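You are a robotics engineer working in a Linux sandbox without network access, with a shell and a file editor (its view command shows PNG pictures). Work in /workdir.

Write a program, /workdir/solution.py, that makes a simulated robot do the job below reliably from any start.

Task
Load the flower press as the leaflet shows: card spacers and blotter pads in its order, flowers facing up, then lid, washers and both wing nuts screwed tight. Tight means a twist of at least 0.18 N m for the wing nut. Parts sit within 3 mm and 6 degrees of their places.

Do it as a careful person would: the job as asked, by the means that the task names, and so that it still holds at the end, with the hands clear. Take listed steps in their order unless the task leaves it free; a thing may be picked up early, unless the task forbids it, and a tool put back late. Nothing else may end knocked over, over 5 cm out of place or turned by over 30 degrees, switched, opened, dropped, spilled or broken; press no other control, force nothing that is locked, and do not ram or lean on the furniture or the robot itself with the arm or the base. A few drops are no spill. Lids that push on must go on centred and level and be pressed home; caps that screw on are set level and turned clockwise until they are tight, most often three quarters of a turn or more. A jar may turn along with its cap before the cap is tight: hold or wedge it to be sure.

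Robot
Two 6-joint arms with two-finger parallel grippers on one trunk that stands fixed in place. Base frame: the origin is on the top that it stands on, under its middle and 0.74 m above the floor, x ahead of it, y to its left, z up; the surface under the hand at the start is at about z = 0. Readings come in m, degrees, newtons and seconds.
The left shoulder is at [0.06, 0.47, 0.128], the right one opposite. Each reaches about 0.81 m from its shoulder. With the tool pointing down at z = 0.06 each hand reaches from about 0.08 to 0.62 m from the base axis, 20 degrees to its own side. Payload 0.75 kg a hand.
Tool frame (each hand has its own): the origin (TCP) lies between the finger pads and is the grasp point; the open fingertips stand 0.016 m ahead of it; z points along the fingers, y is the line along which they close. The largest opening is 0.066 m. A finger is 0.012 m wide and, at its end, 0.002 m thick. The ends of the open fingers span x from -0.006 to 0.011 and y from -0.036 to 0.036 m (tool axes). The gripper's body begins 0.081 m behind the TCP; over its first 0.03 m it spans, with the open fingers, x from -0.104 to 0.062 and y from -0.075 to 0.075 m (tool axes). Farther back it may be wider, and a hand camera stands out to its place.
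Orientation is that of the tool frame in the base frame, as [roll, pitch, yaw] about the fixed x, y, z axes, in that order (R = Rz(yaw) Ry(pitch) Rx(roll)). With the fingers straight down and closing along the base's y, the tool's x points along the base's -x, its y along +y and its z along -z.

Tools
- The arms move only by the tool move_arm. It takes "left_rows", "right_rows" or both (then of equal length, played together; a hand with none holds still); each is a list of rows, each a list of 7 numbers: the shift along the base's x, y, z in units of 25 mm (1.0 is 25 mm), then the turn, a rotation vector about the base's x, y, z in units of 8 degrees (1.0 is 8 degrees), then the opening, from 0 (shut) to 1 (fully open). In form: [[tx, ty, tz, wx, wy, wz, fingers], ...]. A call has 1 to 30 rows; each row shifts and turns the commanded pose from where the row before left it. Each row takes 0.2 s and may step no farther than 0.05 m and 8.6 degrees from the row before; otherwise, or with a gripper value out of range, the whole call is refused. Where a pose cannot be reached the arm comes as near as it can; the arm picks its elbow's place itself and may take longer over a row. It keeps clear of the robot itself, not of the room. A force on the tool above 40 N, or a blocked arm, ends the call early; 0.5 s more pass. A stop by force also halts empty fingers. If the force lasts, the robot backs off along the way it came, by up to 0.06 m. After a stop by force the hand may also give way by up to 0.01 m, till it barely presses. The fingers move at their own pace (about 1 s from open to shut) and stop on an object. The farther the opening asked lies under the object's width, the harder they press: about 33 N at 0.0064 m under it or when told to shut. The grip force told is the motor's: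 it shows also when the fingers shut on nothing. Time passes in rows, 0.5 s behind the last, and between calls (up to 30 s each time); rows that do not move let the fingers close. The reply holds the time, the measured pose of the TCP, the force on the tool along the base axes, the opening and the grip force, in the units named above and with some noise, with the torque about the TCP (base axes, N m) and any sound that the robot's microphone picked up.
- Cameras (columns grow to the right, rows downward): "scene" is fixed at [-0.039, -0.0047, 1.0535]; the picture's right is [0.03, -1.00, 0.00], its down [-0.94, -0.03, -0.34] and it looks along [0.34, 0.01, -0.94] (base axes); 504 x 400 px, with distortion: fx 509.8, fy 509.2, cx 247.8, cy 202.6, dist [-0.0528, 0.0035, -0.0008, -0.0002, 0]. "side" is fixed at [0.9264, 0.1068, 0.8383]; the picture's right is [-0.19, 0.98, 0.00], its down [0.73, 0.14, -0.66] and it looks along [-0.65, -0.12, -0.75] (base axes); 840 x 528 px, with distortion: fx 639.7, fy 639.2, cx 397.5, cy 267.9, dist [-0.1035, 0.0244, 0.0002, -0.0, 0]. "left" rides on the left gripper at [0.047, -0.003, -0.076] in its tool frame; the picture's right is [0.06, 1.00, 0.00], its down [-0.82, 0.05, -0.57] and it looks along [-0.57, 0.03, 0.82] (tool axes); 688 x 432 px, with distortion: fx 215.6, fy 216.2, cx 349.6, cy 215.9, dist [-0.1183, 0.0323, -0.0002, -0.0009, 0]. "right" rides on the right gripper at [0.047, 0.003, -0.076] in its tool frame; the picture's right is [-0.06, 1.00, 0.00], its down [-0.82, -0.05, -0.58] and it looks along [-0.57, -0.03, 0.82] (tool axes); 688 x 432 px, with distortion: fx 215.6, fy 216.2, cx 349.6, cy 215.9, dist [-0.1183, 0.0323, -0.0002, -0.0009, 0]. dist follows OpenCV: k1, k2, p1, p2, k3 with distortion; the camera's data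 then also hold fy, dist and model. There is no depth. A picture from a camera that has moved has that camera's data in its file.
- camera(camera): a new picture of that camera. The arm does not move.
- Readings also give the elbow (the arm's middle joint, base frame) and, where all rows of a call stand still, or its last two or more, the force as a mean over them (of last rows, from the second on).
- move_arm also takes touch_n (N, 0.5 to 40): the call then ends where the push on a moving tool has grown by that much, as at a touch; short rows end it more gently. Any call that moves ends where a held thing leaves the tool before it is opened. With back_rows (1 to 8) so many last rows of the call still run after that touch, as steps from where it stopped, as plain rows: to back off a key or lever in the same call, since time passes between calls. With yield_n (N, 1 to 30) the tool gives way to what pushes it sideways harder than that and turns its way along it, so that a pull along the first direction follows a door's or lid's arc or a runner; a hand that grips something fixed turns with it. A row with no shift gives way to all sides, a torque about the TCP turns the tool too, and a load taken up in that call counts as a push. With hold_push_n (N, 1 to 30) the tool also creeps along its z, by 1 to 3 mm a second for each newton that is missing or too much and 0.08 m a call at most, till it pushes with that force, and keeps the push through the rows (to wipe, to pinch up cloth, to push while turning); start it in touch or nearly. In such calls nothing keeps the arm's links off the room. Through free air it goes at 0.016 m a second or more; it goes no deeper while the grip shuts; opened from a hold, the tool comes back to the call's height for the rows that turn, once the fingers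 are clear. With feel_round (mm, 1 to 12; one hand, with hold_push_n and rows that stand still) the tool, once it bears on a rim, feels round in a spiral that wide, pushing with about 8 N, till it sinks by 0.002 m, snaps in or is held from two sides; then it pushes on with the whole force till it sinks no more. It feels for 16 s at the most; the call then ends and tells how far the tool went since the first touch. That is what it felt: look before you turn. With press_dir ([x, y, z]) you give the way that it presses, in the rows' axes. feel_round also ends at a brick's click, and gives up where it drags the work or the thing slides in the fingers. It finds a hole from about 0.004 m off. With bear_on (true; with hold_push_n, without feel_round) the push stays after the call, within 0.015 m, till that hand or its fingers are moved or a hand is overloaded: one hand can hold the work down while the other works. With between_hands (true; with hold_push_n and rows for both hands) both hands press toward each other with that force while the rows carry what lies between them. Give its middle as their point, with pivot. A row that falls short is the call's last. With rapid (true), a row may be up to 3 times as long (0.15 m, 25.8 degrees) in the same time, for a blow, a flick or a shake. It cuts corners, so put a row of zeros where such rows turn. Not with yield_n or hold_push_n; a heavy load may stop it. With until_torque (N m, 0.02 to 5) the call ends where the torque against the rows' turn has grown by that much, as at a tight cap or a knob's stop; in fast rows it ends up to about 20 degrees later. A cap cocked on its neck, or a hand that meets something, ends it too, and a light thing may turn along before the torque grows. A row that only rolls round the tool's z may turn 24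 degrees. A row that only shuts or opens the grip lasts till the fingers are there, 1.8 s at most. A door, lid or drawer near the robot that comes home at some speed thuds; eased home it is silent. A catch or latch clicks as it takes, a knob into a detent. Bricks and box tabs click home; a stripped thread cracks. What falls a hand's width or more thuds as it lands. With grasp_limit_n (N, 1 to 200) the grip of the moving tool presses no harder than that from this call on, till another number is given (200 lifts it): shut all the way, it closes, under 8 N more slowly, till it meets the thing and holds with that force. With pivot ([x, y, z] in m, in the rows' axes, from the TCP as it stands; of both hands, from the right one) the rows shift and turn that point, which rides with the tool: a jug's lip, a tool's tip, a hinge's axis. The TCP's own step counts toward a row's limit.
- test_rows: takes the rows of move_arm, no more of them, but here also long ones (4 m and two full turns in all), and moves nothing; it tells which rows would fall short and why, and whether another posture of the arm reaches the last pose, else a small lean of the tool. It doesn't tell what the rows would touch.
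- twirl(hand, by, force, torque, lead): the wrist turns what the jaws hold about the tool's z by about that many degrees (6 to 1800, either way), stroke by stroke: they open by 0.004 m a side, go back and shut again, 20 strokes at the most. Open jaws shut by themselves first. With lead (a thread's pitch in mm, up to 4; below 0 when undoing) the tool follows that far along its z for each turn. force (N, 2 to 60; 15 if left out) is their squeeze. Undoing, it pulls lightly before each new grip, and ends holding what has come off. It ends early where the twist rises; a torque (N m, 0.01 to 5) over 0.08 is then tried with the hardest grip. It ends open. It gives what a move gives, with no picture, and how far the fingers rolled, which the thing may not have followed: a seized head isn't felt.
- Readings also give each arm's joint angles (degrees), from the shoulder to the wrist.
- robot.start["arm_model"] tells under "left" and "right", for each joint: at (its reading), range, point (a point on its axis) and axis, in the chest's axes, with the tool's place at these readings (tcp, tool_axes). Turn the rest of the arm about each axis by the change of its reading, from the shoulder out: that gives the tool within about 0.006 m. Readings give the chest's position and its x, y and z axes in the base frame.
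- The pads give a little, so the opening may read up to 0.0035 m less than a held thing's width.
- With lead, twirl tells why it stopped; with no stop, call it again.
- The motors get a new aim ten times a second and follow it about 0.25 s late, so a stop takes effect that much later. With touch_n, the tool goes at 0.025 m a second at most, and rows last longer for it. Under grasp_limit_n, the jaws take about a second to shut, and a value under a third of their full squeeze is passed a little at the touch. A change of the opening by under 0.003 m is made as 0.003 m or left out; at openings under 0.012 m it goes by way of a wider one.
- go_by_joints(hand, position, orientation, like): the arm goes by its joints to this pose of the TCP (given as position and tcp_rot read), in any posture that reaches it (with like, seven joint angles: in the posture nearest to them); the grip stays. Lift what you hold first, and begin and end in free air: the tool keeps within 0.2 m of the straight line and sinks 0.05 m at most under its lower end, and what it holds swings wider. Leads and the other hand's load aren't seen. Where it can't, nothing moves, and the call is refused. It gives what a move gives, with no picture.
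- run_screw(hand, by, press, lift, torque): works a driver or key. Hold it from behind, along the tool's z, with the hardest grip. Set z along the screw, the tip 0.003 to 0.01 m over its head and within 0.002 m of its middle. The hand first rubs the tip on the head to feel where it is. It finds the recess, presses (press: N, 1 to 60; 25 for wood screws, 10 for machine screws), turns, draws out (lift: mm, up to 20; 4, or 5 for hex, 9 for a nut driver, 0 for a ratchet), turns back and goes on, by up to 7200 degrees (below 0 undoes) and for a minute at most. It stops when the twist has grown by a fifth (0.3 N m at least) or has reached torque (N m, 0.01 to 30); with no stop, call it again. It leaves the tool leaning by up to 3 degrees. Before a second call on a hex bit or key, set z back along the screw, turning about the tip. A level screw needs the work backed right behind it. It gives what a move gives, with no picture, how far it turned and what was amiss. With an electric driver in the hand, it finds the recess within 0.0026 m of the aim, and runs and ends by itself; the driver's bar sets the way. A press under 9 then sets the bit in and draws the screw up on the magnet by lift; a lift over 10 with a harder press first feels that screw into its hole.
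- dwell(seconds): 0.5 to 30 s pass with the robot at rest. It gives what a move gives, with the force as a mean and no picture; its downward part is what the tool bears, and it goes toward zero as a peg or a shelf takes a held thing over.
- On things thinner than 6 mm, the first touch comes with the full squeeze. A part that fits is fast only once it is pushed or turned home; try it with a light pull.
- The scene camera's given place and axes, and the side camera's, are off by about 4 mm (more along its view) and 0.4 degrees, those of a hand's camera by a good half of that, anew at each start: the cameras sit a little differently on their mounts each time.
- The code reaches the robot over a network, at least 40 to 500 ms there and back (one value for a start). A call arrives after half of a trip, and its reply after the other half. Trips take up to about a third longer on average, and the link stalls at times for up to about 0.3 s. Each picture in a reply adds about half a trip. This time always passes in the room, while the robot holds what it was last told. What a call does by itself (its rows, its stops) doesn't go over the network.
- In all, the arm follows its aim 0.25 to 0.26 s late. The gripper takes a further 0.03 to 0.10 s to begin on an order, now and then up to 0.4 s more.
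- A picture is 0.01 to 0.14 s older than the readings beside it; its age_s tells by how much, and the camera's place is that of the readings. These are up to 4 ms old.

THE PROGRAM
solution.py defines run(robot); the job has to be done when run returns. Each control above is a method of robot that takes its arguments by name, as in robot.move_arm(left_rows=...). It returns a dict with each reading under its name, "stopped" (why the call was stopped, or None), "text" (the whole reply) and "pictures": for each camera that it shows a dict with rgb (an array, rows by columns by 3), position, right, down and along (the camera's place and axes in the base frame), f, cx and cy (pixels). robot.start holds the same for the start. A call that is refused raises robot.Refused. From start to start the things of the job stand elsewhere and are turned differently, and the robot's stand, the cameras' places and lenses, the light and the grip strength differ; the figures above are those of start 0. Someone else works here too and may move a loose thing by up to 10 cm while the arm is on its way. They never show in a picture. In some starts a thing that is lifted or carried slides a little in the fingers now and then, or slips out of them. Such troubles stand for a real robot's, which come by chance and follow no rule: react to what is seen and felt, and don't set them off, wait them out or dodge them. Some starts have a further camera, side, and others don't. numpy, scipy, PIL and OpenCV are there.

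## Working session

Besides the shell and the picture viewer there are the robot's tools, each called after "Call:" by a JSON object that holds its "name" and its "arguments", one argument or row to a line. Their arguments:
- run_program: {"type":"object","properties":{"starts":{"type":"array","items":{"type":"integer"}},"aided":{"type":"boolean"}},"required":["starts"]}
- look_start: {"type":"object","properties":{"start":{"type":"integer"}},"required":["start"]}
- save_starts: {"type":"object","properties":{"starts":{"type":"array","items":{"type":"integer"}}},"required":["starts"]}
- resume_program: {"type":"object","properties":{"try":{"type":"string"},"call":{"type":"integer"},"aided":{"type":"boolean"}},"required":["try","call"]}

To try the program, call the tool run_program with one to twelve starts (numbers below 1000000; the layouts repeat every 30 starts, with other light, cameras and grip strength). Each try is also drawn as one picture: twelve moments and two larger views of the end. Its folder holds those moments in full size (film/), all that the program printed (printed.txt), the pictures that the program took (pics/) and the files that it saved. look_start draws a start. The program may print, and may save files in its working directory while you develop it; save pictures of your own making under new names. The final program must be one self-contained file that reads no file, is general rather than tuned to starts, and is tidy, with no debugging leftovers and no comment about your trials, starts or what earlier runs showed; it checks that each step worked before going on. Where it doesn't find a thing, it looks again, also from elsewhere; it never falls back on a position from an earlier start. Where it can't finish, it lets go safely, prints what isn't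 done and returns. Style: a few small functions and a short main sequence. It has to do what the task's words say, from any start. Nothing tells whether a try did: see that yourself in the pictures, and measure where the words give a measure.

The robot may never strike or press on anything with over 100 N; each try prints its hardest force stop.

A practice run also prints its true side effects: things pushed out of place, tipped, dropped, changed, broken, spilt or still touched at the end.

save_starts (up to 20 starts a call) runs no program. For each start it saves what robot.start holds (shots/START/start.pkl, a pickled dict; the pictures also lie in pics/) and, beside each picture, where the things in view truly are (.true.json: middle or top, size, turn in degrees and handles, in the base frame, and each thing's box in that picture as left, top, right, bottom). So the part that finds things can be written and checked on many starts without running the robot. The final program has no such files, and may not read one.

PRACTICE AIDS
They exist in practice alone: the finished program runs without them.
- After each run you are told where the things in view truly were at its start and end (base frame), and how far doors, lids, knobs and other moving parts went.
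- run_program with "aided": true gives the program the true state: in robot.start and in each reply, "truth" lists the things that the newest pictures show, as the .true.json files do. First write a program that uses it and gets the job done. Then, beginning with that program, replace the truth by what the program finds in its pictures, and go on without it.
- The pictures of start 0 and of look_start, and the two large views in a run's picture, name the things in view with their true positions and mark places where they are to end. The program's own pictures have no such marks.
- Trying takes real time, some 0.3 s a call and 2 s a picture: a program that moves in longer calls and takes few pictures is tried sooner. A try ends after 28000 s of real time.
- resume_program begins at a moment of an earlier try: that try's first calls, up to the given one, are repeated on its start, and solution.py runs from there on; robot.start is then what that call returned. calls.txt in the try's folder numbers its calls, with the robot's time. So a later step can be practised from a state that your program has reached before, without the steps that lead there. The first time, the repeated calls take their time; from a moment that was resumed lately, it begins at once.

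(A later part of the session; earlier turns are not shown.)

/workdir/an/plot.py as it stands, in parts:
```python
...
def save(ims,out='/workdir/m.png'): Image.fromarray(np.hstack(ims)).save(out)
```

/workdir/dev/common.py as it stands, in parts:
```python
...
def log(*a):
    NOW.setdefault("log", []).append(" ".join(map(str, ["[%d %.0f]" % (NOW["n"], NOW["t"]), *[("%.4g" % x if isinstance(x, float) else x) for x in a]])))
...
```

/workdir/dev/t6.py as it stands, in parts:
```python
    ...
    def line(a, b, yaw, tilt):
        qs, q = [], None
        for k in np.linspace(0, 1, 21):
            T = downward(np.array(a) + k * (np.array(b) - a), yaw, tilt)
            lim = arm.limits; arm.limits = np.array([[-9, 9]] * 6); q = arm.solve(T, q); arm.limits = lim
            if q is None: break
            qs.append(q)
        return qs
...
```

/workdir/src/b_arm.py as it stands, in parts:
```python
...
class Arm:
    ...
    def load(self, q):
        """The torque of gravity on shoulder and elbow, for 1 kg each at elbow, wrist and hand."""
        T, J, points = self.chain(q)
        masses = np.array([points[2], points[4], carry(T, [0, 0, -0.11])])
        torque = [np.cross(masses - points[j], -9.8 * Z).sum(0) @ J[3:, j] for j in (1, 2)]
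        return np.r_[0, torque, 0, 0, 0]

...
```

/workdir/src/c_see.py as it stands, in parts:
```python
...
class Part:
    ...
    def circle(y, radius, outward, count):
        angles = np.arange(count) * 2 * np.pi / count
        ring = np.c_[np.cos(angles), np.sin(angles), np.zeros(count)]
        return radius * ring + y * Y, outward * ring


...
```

```bash
cd /workdir && cat src/h_nuts.py
```

```text
# ---------------------------------------------------------------- setting the nuts upright

# Ways to get at a lying nut, each with a rank of its roughness. Pinches, cages and grabs: the turn from the
# line of the wings, and the pads' height on the nut. Leans: how far, and to which side of the hand.
PINCHES = [(off, height, rank + abs(off) / 18) for off in (0, -20, 20)
           for height, rank in ((0.012, 0.0), (0.009, 0.6), (0.007, 1.6), (0.006, 2.0))]
CAGES = [(90 + off, 0.009, abs(off) / 12) for off in (0, -15, 15)]
GRABS = [(off, height, rank + abs(off) / 18) for off in (0, -20, 20, -45, 45)
         for height, rank in ((0.008, 0.0), (0.005, 2.0), (0.002, 5.0))]
LEANS = [(0, 0, 0.0)] + [(lean, toward, lean / 10 + lean * abs(np.sin(np.radians(toward))) / 3)
                         for lean in (8, 15, 22, 30) for toward in (0, 180, 30, 150, -30, -150)]
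# Where the fingers come down, their opening before and after they shut, and where they then shift the nut.
Plan = namedtuple("Plan", "grasp opening shut way")


class HeldNut(Held):
    """A wing nut between the fingers."""

    def __init__(self, arm, where):
        self.arm, self.origin = arm, arm.tool()
        self.relative, self.bottom = inverse(arm.camera()) @ where, 0.0

    def measure(self, view):
        guess, axes = view.pose @ self.relative, self.arm.tool(view.q)[:3, :3]
        seen = [Silhouette(view, carry(guess, NUT_MIDDLE))]
        best, fit = fit_nut(seen, guess, np.r_[0.002, 0.001, 0.0001, 0.004, 0.004, 0.1], axes=axes)
        log("in hand", fit, gap(best, guess) * 1e3)
        if fit < 0.8:
            pivot = pose(carry(guess, NUT_GRIP), axes)
            guesses = [pivot @ turn(Y, swing) @ turn(Z, spin) @ inverse(pivot) @ guess
                       for swing in range(-100, 101, 20) for spin in range(-45, 46, 15)]
            for T in sorted(guesses, key=lambda T: -seen[0].overlap(T))[:3]:
                other, other_fit = fit_nut(seen, T, np.r_[0.004, 0.002, 0.001, 0.2, 0.2, 0.2], axes=axes)
                log("in hand, wider", other_fit, gap(other, guess) * 1e3)
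                if other_fit > fit + 0.04:
                    best, fit = other, other_fit
        if fit > 0.65:
            self.relative = inverse(view.pose) @ best
        view.hide(carry(view.pose @ self.relative, NUT_POINTS))
        return fit > 0.65


def look_for_nuts(world, arm):
    """Take a picture and note where it shows loose nuts."""
    view = world.look(arm)
    hide_kit(world, view, world.fastened)
    for place, area in brass_spots(world, view):
        others = nuts_apart_from(world, place)
        if area > 2e-4 or len(others) == len(world.nuts):
            world.nuts = others + [place]
    log("nuts", [p * 1e3 for p in world.nuts])
    return view


def nuts_apart_from(world, place):
    return [other for other in world.nuts if np.linalg.norm(other[:2] - place[:2]) > 0.023]


def seek_nuts(world):
    """Look from one place after another till the loose nuts are known, or at least one."""
    for lookouts in (NUT_LOOKOUTS[:2], NUT_LOOKOUTS[2:]):
        for arm, lookout in product((world.busy, world.arm(-world.busy.side)), lookouts):
            if len(world.nuts) + len(world.fastened) < 2 and visit(world, arm, lookout):
                look_for_nuts(world, arm)
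    if not world.nuts:
        raise Failed("no wing nut is to be seen")


def next_nut(world, side):
    """The nut for this side's stud and the arm to take it: one on the lid, else the nearest, unless it has failed."""
    def merit(choice):
        arm, place = choice
        on_lid = place[2] > world.top()
        far = arm.distance(place) > (0.57 if on_lid else 0.53)
        return -int(far) - world.failures(place, arm) // 2, on_lid, place[1] * side, arm.side * side

    seek_nuts(world)
    choices = [(arm, place) for arm, place in product(world.arms, world.nuts) if arm.distance(place) < 0.62]
    if not choices:
        raise Failed("no wing nut is within reach")
    return max(choices, key=merit)


def on_level(T, level):
    """The tool, raised or lowered till its open fingertips touch this level."""
    tips = [[PAD_MIDDLE + x, y, FINGERTIP] for x in (-0.0055, 0.0055) for y in (-0.02, 0.02)]
    return shifted(T, (level - carry(T, tips)[:, 2].min()) * Z)


def tip_grasps(arm, nut, level):
    """Tool poses on a nut's wing tips from which it can be set upright, best first."""
    wings, grip = nut[:3, 0], carry(nut, NUT_GRIP)
    yaw = heading(wings) + 90
    if slant(nut) < 20:
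        usual = heading(grip - arm.points[0]) + 60
        for flip in (0, 180):
            yield downward(grip, usual + wrap(yaw - usual, 180) + flip) @ pose([-0.001, 0, 0.007 - FINGERTIP])
        return
    yaw += 180 * (abs(wrap(yaw - heading(nut[:3, 2]))) > 90)
    rise = np.degrees(np.arcsin(wings[2])) * np.sign(wings @ downward(grip, yaw)[:3, 1])
    for lean in np.arange(np.clip(slant(nut) - 90, 0, 20), slant(nut) - 108, -4):
        T = downward(grip, yaw) @ turn(X, np.clip(rise, -15, 15) - rise) @ turn(Y, lean)
        yield on_level(T @ pose([-0.001, 0, 0.002 - FINGERTIP]), level)


def rough_grasps(nut, level, ways, roughest=np.inf):
    """Tool poses with the fingers on either side of a nut, the least rough first."""
    yaw = heading(nut[:3, 0]) + 90
    ranked = sorted((way[2] + lean[2], *way[:2], *lean[:2]) for way, lean in product(ways, LEANS))
    for (rank, off, height, lean, toward), flip in product(ranked, (0, 180)):
        if rank < roughest:
            T = turn(carry(turn(Z, yaw + off + toward), Y), lean) @ downward((0, 0, 0), yaw + off + flip)
            T = shifted(T, carry(nut, height * Z)) @ inverse(pad(0.002))
            yield on_level(T @ pose(across(T, nut).mean() * Y), level)


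def pinches(nut, level, roughest=np.inf):
    """Those rough grasps in which the pads close on both wing tips, and pass over neither."""
    tips = [[[side * NUT_SPAN / 2, y, z] for y in (-WING_HALF, WING_HALF) for z in np.linspace(*WING[2:4, 1], 4)]
            for side in (-1, 1)]
    for T in rough_grasps(nut, level, PINCHES, roughest):
        x, _, z = np.moveaxis(carry(inverse(T @ pad(0)) @ nut, tips), -1, 0)
        if ((z < -0.0013) & (np.abs(x) < 0.005 - 0.3 * z)).any(1).all():
            yield T


def across(T, nut):
    """From where to where the nut reaches along the line that the fingers close on."""
    places = carry(inverse(T) @ nut, NUT_POINTS)[:, 1]
    return np.array([places.min(), places.max()])


def with_room(arm, blocks, nut, grasps, moves=(), shut=None, spare=0.009):
    """Plans for those grasps that the hand has room and reach for, also after these moves."""
    for T in grasps:
        opening, way = np.ptp(across(T, nut)) + spare, [move @ T for move in moves]
        points = hand_points(round(opening, 3))
        if all(clear(blocks, P, points) for P in (T, *way)):
            if arm.reaches(at_height(T, TRAVEL), T, *way, *[at_height(P, TRAVEL) for P in way[-1:]]):
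                yield Plan(T, opening, opening if shut is None else shut, way)


def brushes(world, arm, blocks, nut, level):
    """Plans that push a nut off the edge on which one of its wings rests."""
    down = -np.sign(nut[2, 0]) * nut[:3, 0]
    if abs(down[2]) > 0.33 and any(ground(world, point - 0.004 * down) > level for point in carry(nut, NUT_POINTS)):
        for distance in (0.025, 0.014):
            brush = pose(distance * unit(down * [1, 1, 0]))
            yield from with_room(arm, blocks, nut, rough_grasps(nut, BOARD_TOP + 0.001, PINCHES, 3), [brush])


def slides(arm, blocks, nut, level):
    """Plans that cage a nut's hub, and shift and turn it to where it is easy to take.

    The fingers do not shut on a lying nut's hub, for it would wedge on the one between its wings.
    """
    middle, lies = carry(nut, NUT_MIDDLE), slant(nut) > 20
    cages = [plan.grasp for plan in islice(with_room(arm, blocks, nut, rough_grasps(nut, level, CAGES)), 6)]
    for distance, spin, direction in product((0.02, 0.035, 0.05), (0, 45, -45, 90, -90), range(0, 360, 45)):
        shift = pose(distance * carry(turn(Z, direction), X))
        turned = shift @ pose(middle) @ turn(Z, spin) @ pose(-middle)
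        end = turned @ nut
        if lies:
            end = resting_nut(np.r_[carry(turned, middle)[:2], level], heading(end[:3, 2]) + 90, 98, 0)
        way = [shifted(nut, share * shift[:3, 3]) for share in (0.5, 1)]
        if cages and all(clear(blocks, shifted(T, 0.002 * Z), NUT_POINTS) for T in (*way, end)):
            if any(with_room(arm, blocks, end, islice(tip_grasps(arm, end, level), 4), spare=0.022)):
                yield from with_room(arm, blocks, nut, cages, (shift, turned), CAGE if lies else 0.011)


def carries(world, arm, blocks, nut, level):
    """Plans that shut the fingers on as much of a nut as they get at, and carry it low to the open board."""
    start = np.r_[carry(nut, NUT_MIDDLE)[:2], level]
    for x, y in ((-0.04, 0.16), (0.03, 0.195)):
        spot = carry(at_height(world.studs.pose, BOARD_TOP + 0.001), [x, y * arm.side, 0])
        if level < world.top() and all(np.linalg.norm(other - spot) > 0.05 for other in (start, *world.nuts)):
            way = [np.r_[point[:2], 0.03] for point in np.linspace(start, spot, 6)] + [spot]
            moves = [pose(point - start) for point in way]
            yield from with_room(arm, blocks, nut, rough_grasps(nut, level, GRABS), moves, GRAB)


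def drags(arm, blocks, nut, level):
    """Plans that shut the fingers on as much of a nut as they get at, and pull it off a wall."""
    for distance, direction in product((0.025, 0.012), (0, 45, -45, 90, -90, 135, -135, 180)):
        shift = pose(distance * carry(turn(Z, (45 + direction) * arm.side), X))
        if clear(blocks, shifted(shift @ nut, 0.002 * Z), NUT_POINTS):
            yield from with_room(arm, blocks, nut, rough_grasps(nut, level, GRABS), [shift], GRAB)


def nut_plans(world, arm, nut, anyhow=False):
    """What the hand can do with a nut, best first: take it by its wing tips if it can, else shift it."""
    middle = carry(nut, NUT_MIDDLE)
    blocks, level = obstacles(world, nuts_apart_from(world, middle)), ground(world, middle)
    if not anyhow:
        yield from brushes(world, arm, blocks, nut, level)
        yield from with_room(arm, blocks, nut, tip_grasps(arm, nut, level), shut=PINCH)
        yield from with_room(arm, blocks, nut, pinches(nut, level, 1.6), shut=PINCH)
    yield from carries(world, arm, blocks, nut, level)
    yield from slides(arm, blocks, nut, level)
    yield from with_room(arm, blocks, nut, pinches(nut, level), shut=PINCH)
    yield from drags(arm, blocks, nut, level)
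    raise Failed("there is no room to grasp a wing nut")


def lookouts_on(world, arm, place):
    """Poses from which the hand's camera has a free view down on place, the steepest first."""
    blocks, away = obstacles(world, []), heading(np.array([0.33, 0.25 * arm.side, 0]) - place)
    stands = (0.0, 10), (0.05, 18), (0.09, 22), (0.13, 26), (0.16, 30)
    for (distance, tilt), swing, yaw in product(stands, (0, 50, -50), (0, 50, -50)):
        spot = np.r_[place[:2], TRAVEL + 0.005] + carry(turn(Z, away + swing), distance * X)
        T = downward(spot, away + swing + yaw, tilt)
        q, sight = arm.solve(T), np.linspace(place, (T @ arm.mount())[:3, 3], 15)
        if q is not None and q[2] < np.radians(140) and clear(blocks, T, hand_points(FULL_OPENING)):
            if all(ground(world, point) < point[2] for point in sight):
                yield T


def sight_nut(world, arm, place):
    """Look at a nut from two directions, since glare may blind one; the views, and where the nut is now."""
    lookouts = list(lookouts_on(world, arm, place))
    if not lookouts:
        raise Failed(f"the {arm.name} hand cannot look at a wing nut")
    lookouts = np.roll(lookouts, -2 * world.failures(place, arm), 0)
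    eyes = [(T @ arm.mount())[:3, 3] for T in lookouts]
    other = np.argmax([min(np.linalg.norm(eye - eyes[0]), 0.08) for eye in eyes])
    world.nuts, views = nuts_apart_from(world, place), []
    for T in (lookouts[other], lookouts[0]):
        travel(arm, T, opening=FULL_OPENING)
        views.append(look_for_nuts(world, arm))
    near = [other for other in world.nuts if np.linalg.norm(other[:2] - place[:2]) < 0.035]
    if not near:
        raise Failed("the wing nut is not where it was")
    return views, min(near, key=lambda other: np.linalg.norm(other - place))


def reach_nut(world, arm, place):
    """Bring the open fingers down round the nut at about this place; its pose and the plan for it."""
    world.aim, nut = (arm, place), None
    take_turn(world, arm)
    views, place = sight_nut(world, arm, place)
    for height in (0.04, 0.014, None):
        nut, fits = locate_nut(world, views, place, nut)
        place = carry(nut, NUT_MIDDLE)
        log("nut", place * 1e3, "tilt", slant(nut), "axis", heading(nut[:3, 2]), "roll", np.degrees(np.arcsin(nut[2, 0])), "fit", fits, nutz())
        unsure, failures = np.median(fits) < 0.6 or fits[-1] < 0.45, world.failures(place)
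        if unsure and (fits.max() < 0.7 or not failures):
            raise Failed("the wing nut cannot be made out")
        grasp, opening, _, way = plan = next(nut_plans(world, arm, nut, unsure or failures % 4 == 3))
        if height:
            travel(arm, at_height(grasp, min(grasp[2, 3] + height, TRAVEL)), opening=opening, speed=0.12)
            views.append(look_for_nuts(world, arm))
    log("grasp yaw", heading(grasp[:3, 1]) - 90, "lean", 180 - slant(grasp), "opening", opening, "shut", plan.shut, "pad", carry(inverse(nut) @ grasp @ pad(0.002), [0, 0, 0]) * 1e3)
    travel(arm, shifted(grasp, 0.006 * Z), opening=opening, speed=0.06)
    arm.settle(shifted(grasp, 0.006 * Z), within=(0.0012, 0.001, 1.0), tries=4)
    arm.go(shifted(grasp, -0.0015 * (slant(nut) > 20 and not way) * Z), speed=0.03, learn=0)
    world.nuts = nuts_apart_from(world, place)
    return nut, plan


def pick_nut(world, arm, place):
    """Take the nut at about this place by its wing tips, or shift it into the open; whether it is taken."""
    nut, (grasp, opening, shut, way) = reach_nut(world, arm, place)
    arm.grip(shut)
    arm.rest()
    log("gripped nut", arm.width, gap(grasp, arm.tool()) * 1e3, arm.force)
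    if arm.width < (GRAB + 0.0015 if way else PINCH + 0.003):
        raise Failed("the fingers have missed the wing nut")
    if way:
        log("slide", gap(way[-1], grasp) * 1e3)
        arm.go(*way, speed=0.04, learn=0)
        log("slid", arm.width, arm.force)
        world.nuts.append(carry(arm.tool() @ inverse(grasp) @ nut, NUT_MIDDLE))
        let_go(arm, opening + 0.004)
        log("RESULT", nutz())
        return False
    offset = carry(inverse(arm.tool()), carry(grasp, [0, 0, FINGERTIP]))[1]
    arm.held = HeldNut(arm, shifted(nut, -offset * arm.tool()[:3, 1]))
    arm.go(shifted(arm.tool(), 0.02 * Z), at_height(arm.tool(), TRAVEL), speed=0.1, opening=0.0, learn=0)
    check_hold(world, arm)
    log("holding", untwist(arm.held.frame())[:3] * 1e3, "tilt", 180 - slant(arm.held.frame()), nutz())
    return True


def over(held, rotation, spot):
    """The tool's pose with this rotation at which the held nut hangs just above spot."""
    nut = rotation @ held.frame()
    lowest = np.r_[carry(nut, NUT_MIDDLE)[:2], carry(nut, NUT_POINTS)[:, 2].min() - 0.001]
    return shifted(rotation, spot - lowest)


def lid_poses(world, arm, side):
    """Tool poses that set the held nut on the lid, so nearly upright that it falls on its base."""
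    wings, _, axis = arm.held.frame()[:3, :3].T
    upright = np.degrees(np.arctan2(axis[0], -axis[2]))
    if abs(upright) > 30 and (abs(wings[1]) < 0.9 or arm.width < NUT_SPAN - 0.006):
        return
    places = side * np.array([0.03, 0.022, 0.01, -0.025])
    tilts = np.clip(upright, -76, 66) - np.sign(upright) * np.arange(0, 15, 4)
    for along, tilt, yaw in product(places, tilts, (90, 40, 30, 50, 105)):
        spot = carry(at_height(world.studs.pose, world.top()), along * Y)
        T = over(arm.held, downward((0, 0, 0), -(yaw + 180 * (tilt > 0)) * arm.side, tilt), spot)
        if slant(T @ arm.held.frame()) < 32:
            yield T


def table_poses(world, arm):
    """Tool poses that lay the held nut on the open table, its wings toward the hand that is to take it."""
    taker = -arm.side if arm.side in world.fastened else arm.side
    places = (0.12, 0.19, 0.05, 0.26) if taker == arm.side else (0.04, 0.0, -0.03)
    for direction, y in product((90, 45, 135, 0, -90), places):
        spot = np.array([world.middle[0] + BOARD_AHEAD - BOARD_SIZE[0] / 2 - 0.045, y * taker, 0])
        turned = turn(Z, direction * taker - heading(arm.held.pose()[:3, 2]))
        if all(np.linalg.norm(other[:2] - spot[:2]) > 0.06 for other in world.nuts):
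            yield over(arm.held, turned @ pose(rotation=arm.tool()[:3, :3]), spot)


def set_nut_down(world, arm, side):
    """Set the held nut upright on the lid, or else lay it where it is easier to take."""
    opening = max(arm.width + 0.012, 2 * np.abs(carry(arm.held.frame(), NUT_POINTS)[:, 1]).max() + 0.008)
    blocks, points = obstacles(world, world.nuts), np.r_[hand_points(opening), hand_points(arm.width)]
    for T in [*lid_poses(world, arm, side), *table_poses(world, arm)]:
        above = at_height(T, TRAVEL + 0.0007 * (180 - slant(T)))
        if clear(blocks, shifted(T, 0.002 * Z), points) and arm.reaches(above, T):
            break
    else:
        raise Failed("there is no room to put a wing nut down")
    spot = carry(T @ arm.held.frame(), NUT_MIDDLE) * [1, 1, 0]
    spot[2] = ground(world, spot)
    log("set down", spot * 1e3, "lean", 180 - slant(T), "nut", slant(T @ arm.held.frame()), np.degrees(arm.solve(T)))
    arm.go(above, speed=0.17)
    check_hold(world, arm)
    T = over(arm.held, pose(rotation=T[:3, :3]), spot)
    arm.go(shifted(T, 0.008 * Z), speed=0.08)
    arm.settle(shifted(T, 0.008 * Z), within=(0.002, 0.001, 1.5), tries=3)
    arm.go(shifted(T, -0.002 * Z), speed=0.02, learn=0)
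    log("down", gap(T, arm.tool()) * 1e3, arm.force, slant(arm.held.pose()))
    world.nuts.append(spot + 0.007 * Z)
    world.mishaps.clear()
    let_go(arm, opening, above[2, 3])
```

```bash
cd /workdir && cat src/i_screw.py src/z_main.py
```

```text
# ---------------------------------------------------------------- screwing

def is_upright(arm):
    """Whether the nut is held by its wing tips with its axis along the fingers."""
    frame = arm.held.frame()
    return slant(frame) > 174 and abs(frame[1, 0]) > 0.95 and arm.width > NUT_SPAN - 0.004


def start_nut(world, side):
    """Get a nut upright into this side's hand, by way of the lid, and turn it on to the thread."""
    own = world.arm(side)
    for _ in range(8):
        arm, place = next_nut(world, side)
        if not pick_nut(world, arm, place):
            continue
        if arm is own and is_upright(arm):
            world.aim = None
            yaw = heading(world.stud(side) - arm.points[0]) + 150
            set_on_stud(world, arm, side, lambda: downward((0, 0, 0), yaw), 0.0025)
            check_hold(world, arm)
            log("set on", (arm.held.pose()[:3, 3] - world.stud(side)) * 1e3, slant(arm.held.frame()))
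            if not is_upright(arm):
                raise Failed("the wing nut has slid in the fingers")
            arm.held = None
            world.fastened.append(side)
            arm.roll(300, 15, 0.0)
            arm.grip(WIDE)
            return
        set_nut_down(world, arm, side)
    raise Failed("the wing nut does not come upright")


def nut_on_stud(world, arm, side):
    """The pose of the nut on this stud, seen from two sides, or from three if need be."""
    world.renew_studs(world.top() + THICKNESS["washer"])
    silhouettes, spread = [], np.r_[0.0015, 0.0015, 0.003, 0.01, 0.01, 0.3]
    for yaw in (-30, 60, 15):
        axis = world.stud(side)
        travel(arm, downward(axis + 0.04 * Z, heading(axis - arm.points[0]) + yaw), opening=WIDE, speed=0.1)
        view = world.look(arm)
        hide_kit(world, view, [])
        silhouettes.append(Silhouette(view, axis + 0.004 * Z))
        if len(silhouettes) > 1:
            guesses = [pose(axis - depth * Z) @ turn(Z, spin) for depth in (0.003, 0.009) for spin in range(0, 180, 15)]
            nut, fit = fit_nut(silhouettes, max(guesses, key=lambda T: sum(s.overlap(T) for s in silhouettes)), spread)
            log("on stud", (nut[:3, 3] - axis) * 1e3, heading(nut[:3, 0]), "fit", fit, nutz())
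            if fit > (0.7 if len(silhouettes) == 2 else 0.55):
                return nut
    world.fastened.remove(side)
    raise Failed("the wing nut has come off the stud")


def straddle(arm, nut):
    """Bring the open fingers down on either side of the wings; where the tool is to stay."""
    place = nut[:3, 3] + (0.005 + FINGERTIP) * Z
    yaw = heading(place - arm.points[0]) + 30
    goal = downward(place, yaw + wrap(heading(nut[:3, 0]) - yaw, 180))
    arm.go(shifted(goal, 0.008 * Z), opening=WIDE, speed=0.05)
    arm.settle(goal, within=(0.0015, 0.0015, 1.0))
    arm.lead = np.zeros(6)
    arm.follow([arm.q])
    return place


def draw_tight(arm, idle):
    """Turn on in small steps to the stroke's end; the torque, once it stays well above what counts as tight."""
    torques = [0.0]
    while arm.wrist() < WRIST_END - 4 and len(torques) < 40:
        arm.roll(7, 4, NARROW)
        torques.append(arm.torque[2] - idle)
        if min(torques[-2:]) > TIGHT + 0.08:
            log("tight", np.array(torques))
            return np.mean(torques[-2:])
    log("not tight", np.array(torques))
    return None


def run_down(world, arm, place):
    """Push the wings round, half a turn a stroke, till the nut is tight; its torque.

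    The fingers do not clamp the nut, so they cannot lift the press out of its holders.
    """
    idle, lowest = [WRIST_FRICTION], world.top() + THICKNESS["washer"] + 0.005 + FINGERTIP
    for _ in range(18):
        if arm.roll(WRIST_END - arm.wrist(), 22, NARROW, until_torque=0.1):
            log("seat", len(idle), arm.wrist(), (place - arm.tool()[:3, 3]) * 1e3, np.array(idle))
            torque = draw_tight(arm, np.median(idle))
            if torque:
                arm.roll(-20, 10, WIDE)
                return torque
        else:
            idle.append(arm.torque[2])
        place[2] = max(place[2] - PITCH / 2, lowest)
        log("stroke", (place - arm.tool()[:3, 3]) * 1e3, arm.width, arm.torque)
        arm.roll(-180 - WING_PLAY, 22, WIDE, shift=0.5 * (place - arm.tool()[:3, 3]))
    raise Failed("the wing nut does not get tight")


def fasten_nut(world, side):
    """Screw a wing nut tight on the stud at this side."""
    arm = world.arm(side)
    if side not in world.fastened:
        start_nut(world, side)
    take_turn(world, arm)
    torque = run_down(world, arm, straddle(arm, nut_on_stud(world, arm, side)))
    let_go(arm, WIDE)
    arm.resync()
    if nut_on_stud(world, arm, side)[2, 3] > world.top() + THICKNESS["washer"] + 0.0045:
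        raise Failed("the wing nut binds above its seat")
    world.tightened.append(side)
    print(f"The {arm.name} wing nut is tight at about {torque:.2f} N m.")


def nut_order(world):
    """The sides in the order in which they get their nuts.

    A hand sets a nut upright from its own end of the press, which has to be free for that.
    So the side that may need the other hand's help comes first.
    """
    seek_nuts(world)
    first = 1 if sum(place[1] for place in world.nuts) < 0 else -1
    return first, -first


# ---------------------------------------------------------------- the job

def back_off(world, arm):
    """After a setback: put back what the hand holds, open and lift it, and look round."""
    held, arm.held = arm.held, None
    arm.rest()
    if held and arm.width > EMPTY:
        travel(arm, shifted(held.origin, 0.003 * Z), speed=0.1, learn=0)
    if arm.width > EMPTY:
        arm.grip(np.clip(arm.width + 0.012, 0.036, FULL_OPENING))
    arm.follow([np.clip(arm.q, JOINT_ROOM[:, 0] + 0.02, JOINT_ROOM[:, 1] - 0.02)])
    for height in (0.16, 0.14, TRAVEL):
        if arm.solve(at_height(arm.tool(), height), arm.q) is not None:
            arm.go(at_height(arm.tool(), height), speed=0.1, learn=0)
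            break
    arm.resync()
    arm.grip(FULL_OPENING)
    if "washer" in to_be_fitted(world):
        world.look(arm, search=True)
    else:
        look_for_nuts(world, arm)


def persist(world, step, *arguments):
    """Do a step of the job, anew after each setback."""
    for attempt in range(TRIES):
        try:
            if attempt:
                back_off(world, world.busy)
            return step(world, *arguments)
        except (Failed, world.robot.Refused) as trouble:
            log("SETBACK", step.__name__, arguments, trouble)
            world.mishaps += [world.aim] if world.aim else []
            reason = trouble
        finally:
            world.aim = None
    raise reason


def to_be_fitted(world):
    parts = [NAMES[kind] for kind in (*ORDER, "washer", "washer")]
    return parts[len(world.stack[1:]):] + ["wing nut"] * (2 - len(world.tightened))


def load_press(world):
    persist(world, find_press)
    for kind in ORDER:
        persist(world, stack_plate, kind)
    for side in (world.busy.side, -world.busy.side):
        persist(world, stack_washer, side)
    for side in persist(world, nut_order):
        persist(world, fasten_nut, side)


def run(robot):
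    world = World(robot)
    try:
        load_press(world)
        print("The press is loaded and screwed tight.")
    except (Failed, robot.Refused) as trouble:
        print(f"Not finished, as {trouble}. Not fitted or not tight: {', '.join(to_be_fitted(world))}.")
        with suppress(Failed, robot.Refused):
            back_off(world, world.busy)
    for arm in world.arms:
        with suppress(Failed, robot.Refused):
            park(arm)
```

```bash
cd /workdir && ls shots | wc -l && ls shots | sort -n | tr '\n' ' ' && ls shots/0 shots/0/pics && cat an/pics.py && python3 -c "
import json,glob
for f in glob.glob('shots/0/pics/*scene*.true.json'):
    d=json.load(open(f)); print(json.dumps(d)[:2500])
"
```

```text
100
0 1 2 3 4 5 6 7 8 9 10 11 12 13 14 15 16 17 18 19 20 21 22 23 24 25 26 27 28 29 30 31 32 33 34 35 36 37 38 39 100 101 102 103 104 105 106 107 108 109 110 111 112 113 114 115 116 117 118 119 120 121 122 123 124 125 126 127 128 129 130 131 132 133 134 135 136 137 138 139 140 141 142 143 144 145 146 147 148 149 150 151 152 153 154 155 156 157 158 159 shots/0:
pics
start.pkl

shots/0/pics:
000_left.json
000_left.png
000_left.true.json
000_right.json
000_right.png
000_right.true.json
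000_scene.json
000_scene.png
000_scene.true.json
000_side.json
000_side.png
000_side.true.json
exec(open('/workdir/an/load.py').read())
# pics.py crop(x0,y0,x1,y1)|full scale cols run:n,n,.. ...
box=[0,0,688,432] if sys.argv[1]=='full' else list(map(int,sys.argv[1].split(','))); s=float(sys.argv[2]); ims=[]
for spec in sys.argv[4:]:
    run,ns=spec.split(':'); m=viewmap('runs/'+run)
    if '-' in ns: a,b=map(int,ns.split('-')); ns=[n for n in m if a<=n<=b]
    else: ns=map(int,ns.split(','))
    for n in ns:
        im=np.array(Image.open(m[n][0]).convert('RGB'))[box[1]:box[3],box[0]:box[2]]
        im=cv2.resize(im,None,fx=s,fy=s,interpolation=cv2.INTER_CUBIC); cv2.putText(im,f'{run[9:]}:{n}',(2,12),0,.45,(255,0,255),1); ims.append(im)
sheet(ims,int(sys.argv[3]),'/workdir/m.png')
{"time_s": 0.0, "things": [{"name": "card spacer", "centre": [0.342, 0.285, 0.022], "size": [0.17, 0.048, 0.004], "yaw": -90.0, "tilt": 0, "foot_top_z": [0.02, 0.024], "box": [77, 182, 157, 206]}, {"name": "blotter pad", "centre": [0.419, -0.295, 0.022], "size": [0.17, 0.048, 0.004], "yaw": -90.0, "tilt": 0, "foot_top_z": [0.02, 0.024], "box": [342, 159, 419, 180]}, {"name": "card spacer", "centre": [0.265, -0.295, 0.022], "size": [0.17, 0.048, 0.004], "yaw": -90.0, "tilt": 0, "foot_top_z": [0.02, 0.024], "box": [345, 224, 425, 249]}, {"name": "blotter pad", "centre": [0.265, 0.285, 0.022], "size": [0.17, 0.048, 0.004], "yaw": -90.0, "tilt": 0, "foot_top_z": [0.02, 0.024], "box": [72, 216, 154, 240]}, {"name": "card spacer", "centre": [0.496, 0.285, 0.022], "size": [0.17, 0.048, 0.004], "yaw": -90.0, "tilt": 0, "foot_top_z": [0.02, 0.024], "box": [101, 126, 147, 142]}, {"name": "blotter pad", "centre": [0.42, -0.005, 0.022], "size": [0.17, 0.048, 0.004], "yaw": -90.0, "tilt": 0, "foot_top_z": [0.02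, 0.024], "box": [213, 155, 289, 177]}, {"name": "card spacer", "centre": [0.342, -0.295, 0.022], "size": [0.17, 0.048, 0.004], "yaw": -90.0, "tilt": 0, "foot_top_z": [0.02, 0.024], "box": [343, 191, 416, 214]}, {"name": "blotter pad", "centre": [0.419, 0.285, 0.022], "size": [0.17, 0.048, 0.004], "yaw": -90.0, "tilt": 0, "foot_top_z": [0.02, 0.024], "box": [82, 152, 160, 173]}, {"name": "card spacer", "centre": [0.496, -0.295, 0.022], "size": [0.17, 0.048, 0.004], "yaw": -90.0, "tilt": 0, "foot_top_z": [0.02, 0.024], "box": [364, 129, 417, 150]}, {"name": "press lid", "centre": [0.498, -0.005, 0.025], "size": [0.17, 0.048, 0.01], "yaw": -90.0, "tilt": 0, "foot_top_z": [0.02, 0.03], "box": [214, 122, 286, 144]}, {"name": "nylon washer", "centre": [0.41, 0.142, 0.022], "size": [0.022, 0.022, 0.004], "yaw": -90.0, "tilt": 0, "foot_top_z": [0.02, 0.024], "box": [180, 163, 190, 172]}, {"name": "nylon washer", "centre": [0.41, -0.152, 0.022], "size": [0.022, 0.022, 0.004], "yaw": -90.0, "tilt": 0, "foot_top_z": [0.02, 0.024], "box": [312, 167, 322, 177]}, {"name": "wing nut", "centre": [0.205, 0.136, 0.006], "size": [0.034, 0.015, 0.019], "yaw": 159.0, "tilt": 98, "foot_top_z": [-0.006, 0.018], "box": [175, 251, 187, 267]}, {"name": "wing nut", "centre": [0.212, 0.001, 0.005], "size": [0.034, 0.015, 0.019], "yaw": -90.0, "tilt": 115, "foot_top_z": [-0.005, 0.016], "box": [237, 255, 253, 265]}, {"name": "press base", "centre": [0.33, -0.005, 0.049], "size": [0.17, 0.04
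```

View /workdir/start0/pics/000_scene.png

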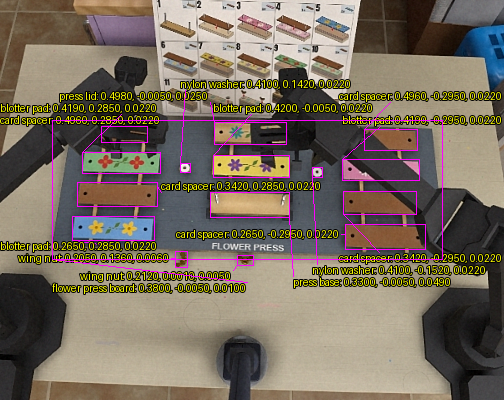

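```bash
cd /workdir && cat > an/leaf.py <<'E'
import pickle, numpy as np, cv2, json, sys
from PIL import Image
ims=[]
for n in map(int, sys.argv[1:]):
    s=pickle.load(open(f'shots/{n}/start.pkl','rb')); p=s['pictures']['scene']
    tr=json.load(open(f'shots/{n}/pics/000_scene.true.json'))['things']
    b=[t for t in tr if t['name']=='flower press board'][0]['centre']
    R=np.array([p['right'],p['down'],p['along']]); 
    def px(P):
        c=R@(np.array(P)-p['position']); return np.array([p['cx'],p['cy']])+p['f']*c[:2]/c[2]
    c=px([b[0]+0.25,b[1],0.15]); 
    im=cv2.getRectSubPix(p['rgb'],(230,130),(float(c[0]),float(max(c[1],65))))
    im=np.ascontiguousarray(im); cv2.putText(im,str(n),(2,126),0,.5,(255,0,255),1); ims.append(im)
rows=[np.hstack(ims[i:i+6]) for i in range(0,len(ims),6)]
Image.fromarray(np.vstack(rows)).save('m.png')
E
python3 an/leaf.py $(seq 100 129)
```

```text
(no output)
```

View /workdir/m.png

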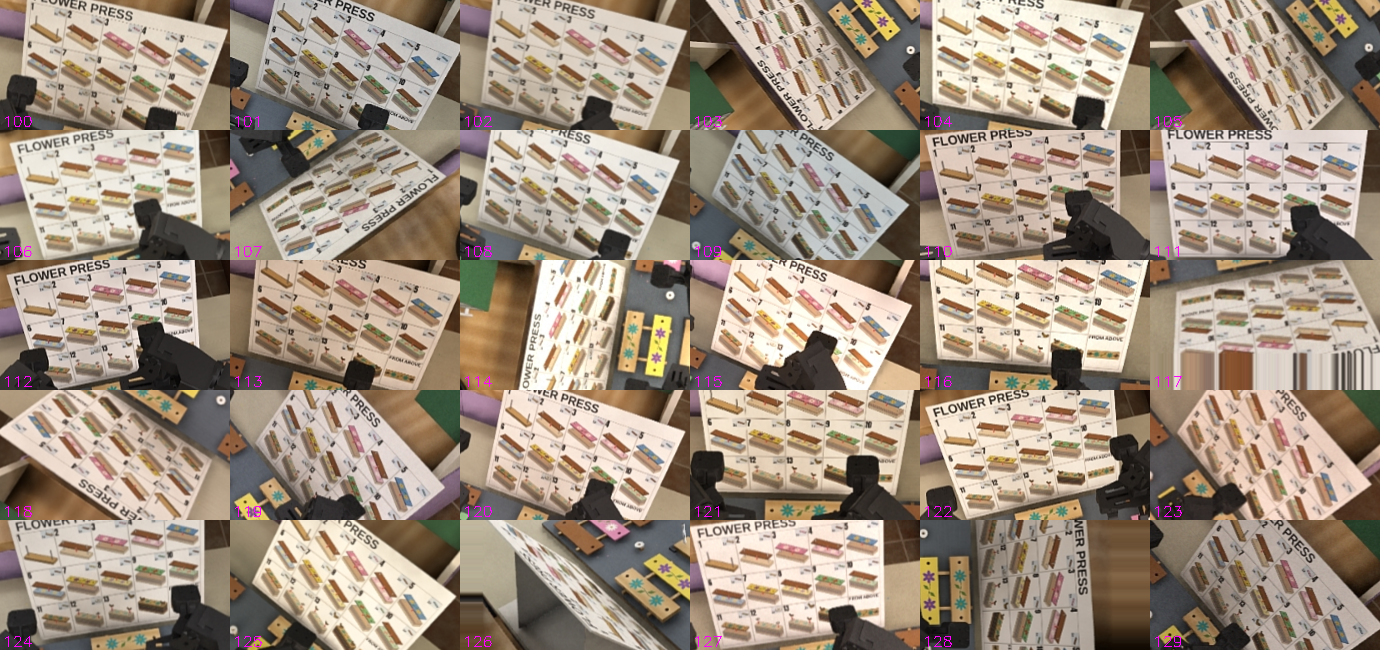

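```bash
cd /workdir && grep -E "seat|tight|on stud" runs/034_start337/log.txt runs/034_start355/log.txt runs/034_start347/log.txt runs/034_start351/log.txt | cut -c6-260; ls runs/034_start337; tail -5 runs/034_start337/calls.txt | cut -c1-300
```

```text
034_start337/log.txt:[520 952] on stud [ 0.81 -0.48 -2.82] -0.7916 fit 0.823 [([0.21, 0.293, 0.008], -6.0, 86), ([0.329, -0.026, 0.09], -1.0, 0)]
034_start337/log.txt:[546 1054] seat 12 -2.932 [-1.2  -3.55  1.22] [0.05 0.05 0.02 0.05 0.07 0.04 0.04 0.05 0.06 0.03 0.05 0.09]
034_start337/log.txt:[551 1062] tight [ 0.   -0.04  0.19  0.24  0.33  0.36]
034_start337/log.txt:[561 1079] on stud [ 0.46 -0.27 -7.39] 78.54 fit 0.7758 [([0.21, 0.293, 0.008], -6.0, 86), ([0.329, -0.025, 0.085], -102.0, 0)]
034_start337/log.txt:[664 1278] on stud [ 1.55 -0.76 -4.48] 67.36 fit 0.8113 [([0.33, 0.116, 0.09], 68.0, 0), ([0.329, -0.024, 0.085], -102.0, 0)]
034_start337/log.txt:[688 1372] seat 11 -2.83 [-1.3   3.2  -1.25] [0.05 0.04 0.   0.05 0.04 0.06 0.05 0.05 0.04 0.04 0.12]
034_start337/log.txt:[692 1378] tight [ 0.   -0.03 -0.01  0.3   0.27]
034_start337/log.txt:[702 1395] on stud [ 1.02 -1.3  -7.76] 153.8 fit 0.7849 [([0.331, 0.114, 0.085], -26.0, 0), ([0.329, -0.026, 0.085], -102.0, 0)]
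034_start355/log.txt:[536 881] on stud [ 0.05  0.16 -3.97] 4.66 fit 0.7359 [([0.219, 0.071, 0.017], 155.0, 115), ([0.281, -0.024, 0.09], 4.0, 0)]
034_start355/log.txt:[563 985] seat 12 -0.2227 [ 0.26 -1.06 -2.41] [0.05 0.07 0.08 0.08 0.01 0.06 0.06 0.02 0.05 0.06 0.07 0.01]
034_start355/log.txt:[568 993] tight [ 0.   -0.01 -0.02  0.22  0.31  0.35]
034_start355/log.txt:[578 1008] on stud [-1.95 -0.15 -8.13] 79.68 fit 0.6635 [([0.219, 0.071, 0.017], 155.0, 115), ([0.279, -0.024, 0.085], -101.0, 0)]
034_start355/log.txt:[581 1012] on stud [-1.98  0.01 -8.42] 79.45 fit 0.6756 [([0.219, 0.071, 0.017], 155.0, 115), ([0.279, -0.024, 0.085], -101.0, 0)]
034_start355/log.txt:[707 1273] on stud [-0.1  -0.98 -3.75] 62.82 fit 0.7957 [([0.28, 0.116, 0.09], -117.0, 0), ([0.28, -0.024, 0.085], -101.0, 0)]
034_start355/log.txt:[734 1374] seat 12 12.11 [ 0.01  1.76 -0.59] [0.05 0.06 0.07 0.08 0.06 0.05 0.04 0.04 0.06 0.06 0.02 0.08]
034_start355/log.txt:[740 1383] tight [0.   0.07 0.15 0.2  0.24 0.27 0.35]
034_start355/log.txt:[750 1397] on stud [-0.2  -0.68 -8.11] 117 fit 0.7727 [([0.281, 0.116, 0.085], 117.0, 0), ([0.28, -0.024, 0.085], -101.0, 0)]
034_start347/log.txt:[516 750] on stud [ 1.61 -1.21 -4.41] 55.92 fit 0.7494 [([0.28, 0.016, 0.09], 56.0, 0), ([0.133, -0.228, 0.006], -138.0, 98)]
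034_start347/log.txt:[542 838] seat 12 -6.974 [ 0.42  0.54 -1.61] [0.05 0.07 0.04 0.05 0.01 0.03 0.07 0.07 0.09 0.07 0.08 0.12]
034_start347/log.txt:[550 851] tight [ 0.   -0.03  0.07  0.2   0.23 -0.04  0.22  0.42  0.44]
034_start347/log.txt:[560 864] on stud [ 1.9  -1.01 -8.07] 116 fit 0.6994 [([0.281, 0.015, 0.085], -64.0, 0), ([0.133, -0.228, 0.006], -138.0, 98)]
034_start347/log.txt:[563 868] on stud [ 2.23 -1.09 -8.55] 116 fit 0.684 [([0.281, 0.015, 0.085], -64.0, 0), ([0.133, -0.228, 0.006], -138.0, 98)]
034_start347/log.txt:[632 1000] on stud [ 1.25 -0.81 -4.55] -1.943 fit 0.7818 [([0.281, 0.015, 0.085], -64.0, 0), ([0.28, -0.125, 0.09], -2.0, 0)]
034_start347/log.txt:[659 1096] seat 12 -1.593 [-0.42 -1.35 -0.71] [0.05 0.07 0.06 0.06 0.03 0.06 0.01 0.05 0.05 0.04 0.01 0.1 ]
034_start347/log.txt:[664 1103] tight [ 0.   -0.1  -0.01  0.16  0.32  0.36]
034_start347/log.txt:[674 1116] on stud [ 0.72 -1.29 -8.05] 74.64 fit 0.7191 [([0.281, 0.015, 0.085], -64.0, 0), ([0.279, -0.125, 0.085], -106.0, 0)]
034_start351/log.txt:[505 873] on stud [-0.02  1.51 -3.13] -2.338 fit 0.8099 [([0.351, 0.191, 0.018], -164.0, 98), ([0.329, -0.076, 0.09], 177.0, 0)]
034_start351/log.txt:[531 972] seat 12 -2.822 [ 0.32 -0.8  -0.71] [0.05 0.07 0.06 0.08 0.06 0.1  0.05 0.07 0.04 0.04 0.09 0.11]
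034_start351/log.txt:[536 981] tight [ 0.   -0.01  0.08  0.22  0.29  0.27]
034_start351/log.txt:[546 996] on stud [-0.17  1.78 -7.78] 76.74 fit 0.7546 [([0.351, 0.191, 0.018], -164.0, 98), ([0.329, -0.075, 0.085], 77.0, 0)]
034_start351/log.txt:[623 1157] on stud [ 1.45  1.86 -4.22] 64.13 fit 0.7961 [([0.331, 0.066, 0.09], -115.0, 0), ([0.33, -0.074, 0.085], 77.0, 0)]
034_start351/log.txt:[650 1256] seat 12 -1.365 [ 0.09  2.33 -1.04] [0.05 0.05 0.03 0.04 0.06 0.08 0.05 0.05 0.05 0.06 0.08 0.13]
034_start351/log.txt:[654 1262] tight [0.   0.03 0.   0.28 0.31]
034_start351/log.txt:[664 1278] on stud [ 0.88  2.07 -8.19] 146.5 fit 0.756 [([0.331, 0.065, 0.085], 147.0, 0), ([0.329, -0.075, 0.085], 77.0, 0)]
calls.pkl
calls.txt
film
film.png
log.txt
pics
printed.txt
solution.py
state_fasten_nut-1_414.pkl
state_fasten_nut1_561.pkl
state_find_press_0.pkl
state_nut_order_404.pkl
state_stack_platecard_46.pkl
state_stack_platelid_317.pkl
state_stack_plateyellow_201.pkl
state_stack_washer-1_376.pkl
state_stack_washer1_352.pkl
700 1393.6 s move_arm
701 1395.0 s dwell
702 1395.5 s camera
703 1398.9 s move_arm
704 1400.2 s move_arm
```

```bash
cd /workdir && cat > an/torq.py <<'E'
import pickle, glob, re, numpy as np, cv2
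from scipy.spatial.transform import Rotation as R
from PIL import Image
img=np.full((700,1200,3),255,np.uint8)
def P(side,yaw,t): 
    y0={'left':200,'right':140}[side]
    return (int((0 if side=='left' else 600)+(y0-yaw)*5+20), int(620-t*1100))
for side in ('left','right'):
    for t in np.arange(0,.56,.05): cv2.line(img,P(side,{'left':200,'right':140}[side],t),P(side,{'left':90,'right':30}[side],t),(220,220,220)); cv2.putText(img,'%.2f'%t,P(side,{'left':203,'right':143}[side],t),0,.4,(0,0,0))
    for y in range(*{'left':(90,201,10),'right':(30,141,10)}[side]): cv2.line(img,P(side,y,0),P(side,y,.55),(220,220,220)); cv2.putText(img,str(y),P(side,y,-.05),0,.4,(0,0,0))
rng=np.random.default_rng(0); fin={'left':[],'right':[]}
for run in sorted(glob.glob('runs/03[034]_*')):
    calls=pickle.load(open(run+'/calls.pkl','rb'))[0]
    L=open(run+'/log.txt').read().splitlines()
    for i,l in enumerate(L):
        m=re.match(r'\[(\d+) \d+\] tight \[(.*)\]',l)
        if not m: continue
        n=int(m[1]); tq=np.array(m[2].split(),float)[1:]
        on=[x for x in L[i:] if 'on stud' in x]
        if not on: continue
        side='left' if 'left_rows' in calls[n-1][1] else 'right'
        nuts=eval(on[0][on[0].index('[(['):]); 
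        c=calls[n-1][2][side+'_position']
        nut=min(nuts,key=lambda x:np.linalg.norm(np.array(x[0][:2])-c[:2]))
        yaw=nut[1]%180
        hy=np.unwrap([calls[k][2][side+'_tcp_rot'][2] for k in range(n-len(tq)-1,n)],period=360)
        ny=yaw+hy-hy[-1]
        col=tuple(int(x) for x in rng.integers(0,200,3))
        pts=[P(side,a,b) for a,b in zip(ny[1:],tq)]
        for a,b in zip(pts,pts[1:]): cv2.line(img,a,b,col,1,cv2.LINE_AA)
        cv2.circle(img,pts[-1],3,col,-1); fin[side].append(yaw)
for s in fin: print(s,sorted(fin[s]))
Image.fromarray(img).save('m.png')
E
python3 an/torq.py
```

```text
left [84.0, 112.0, 116.0, 117.0, 121.0, 123.0, 124.0, 125.0, 126.0, 126.0, 127.0, 127.0, 128.0, 129.0, 129.0, 132.0, 134.0, 134.0, 134.0, 135.0, 135.0, 136.0, 136.0, 137.0, 138.0, 138.0, 139.0, 140.0, 141.0, 141.0, 141.0, 143.0, 144.0, 147.0, 154.0]
right [53.0, 54.0, 54.0, 58.0, 61.0, 62.0, 63.0, 64.0, 65.0, 66.0, 67.0, 67.0, 68.0, 68.0, 69.0, 70.0, 70.0, 71.0, 71.0, 72.0, 72.0, 72.0, 74.0, 76.0, 76.0, 77.0, 77.0, 78.0, 79.0, 79.0, 81.0, 83.0, 83.0, 90.0]
```

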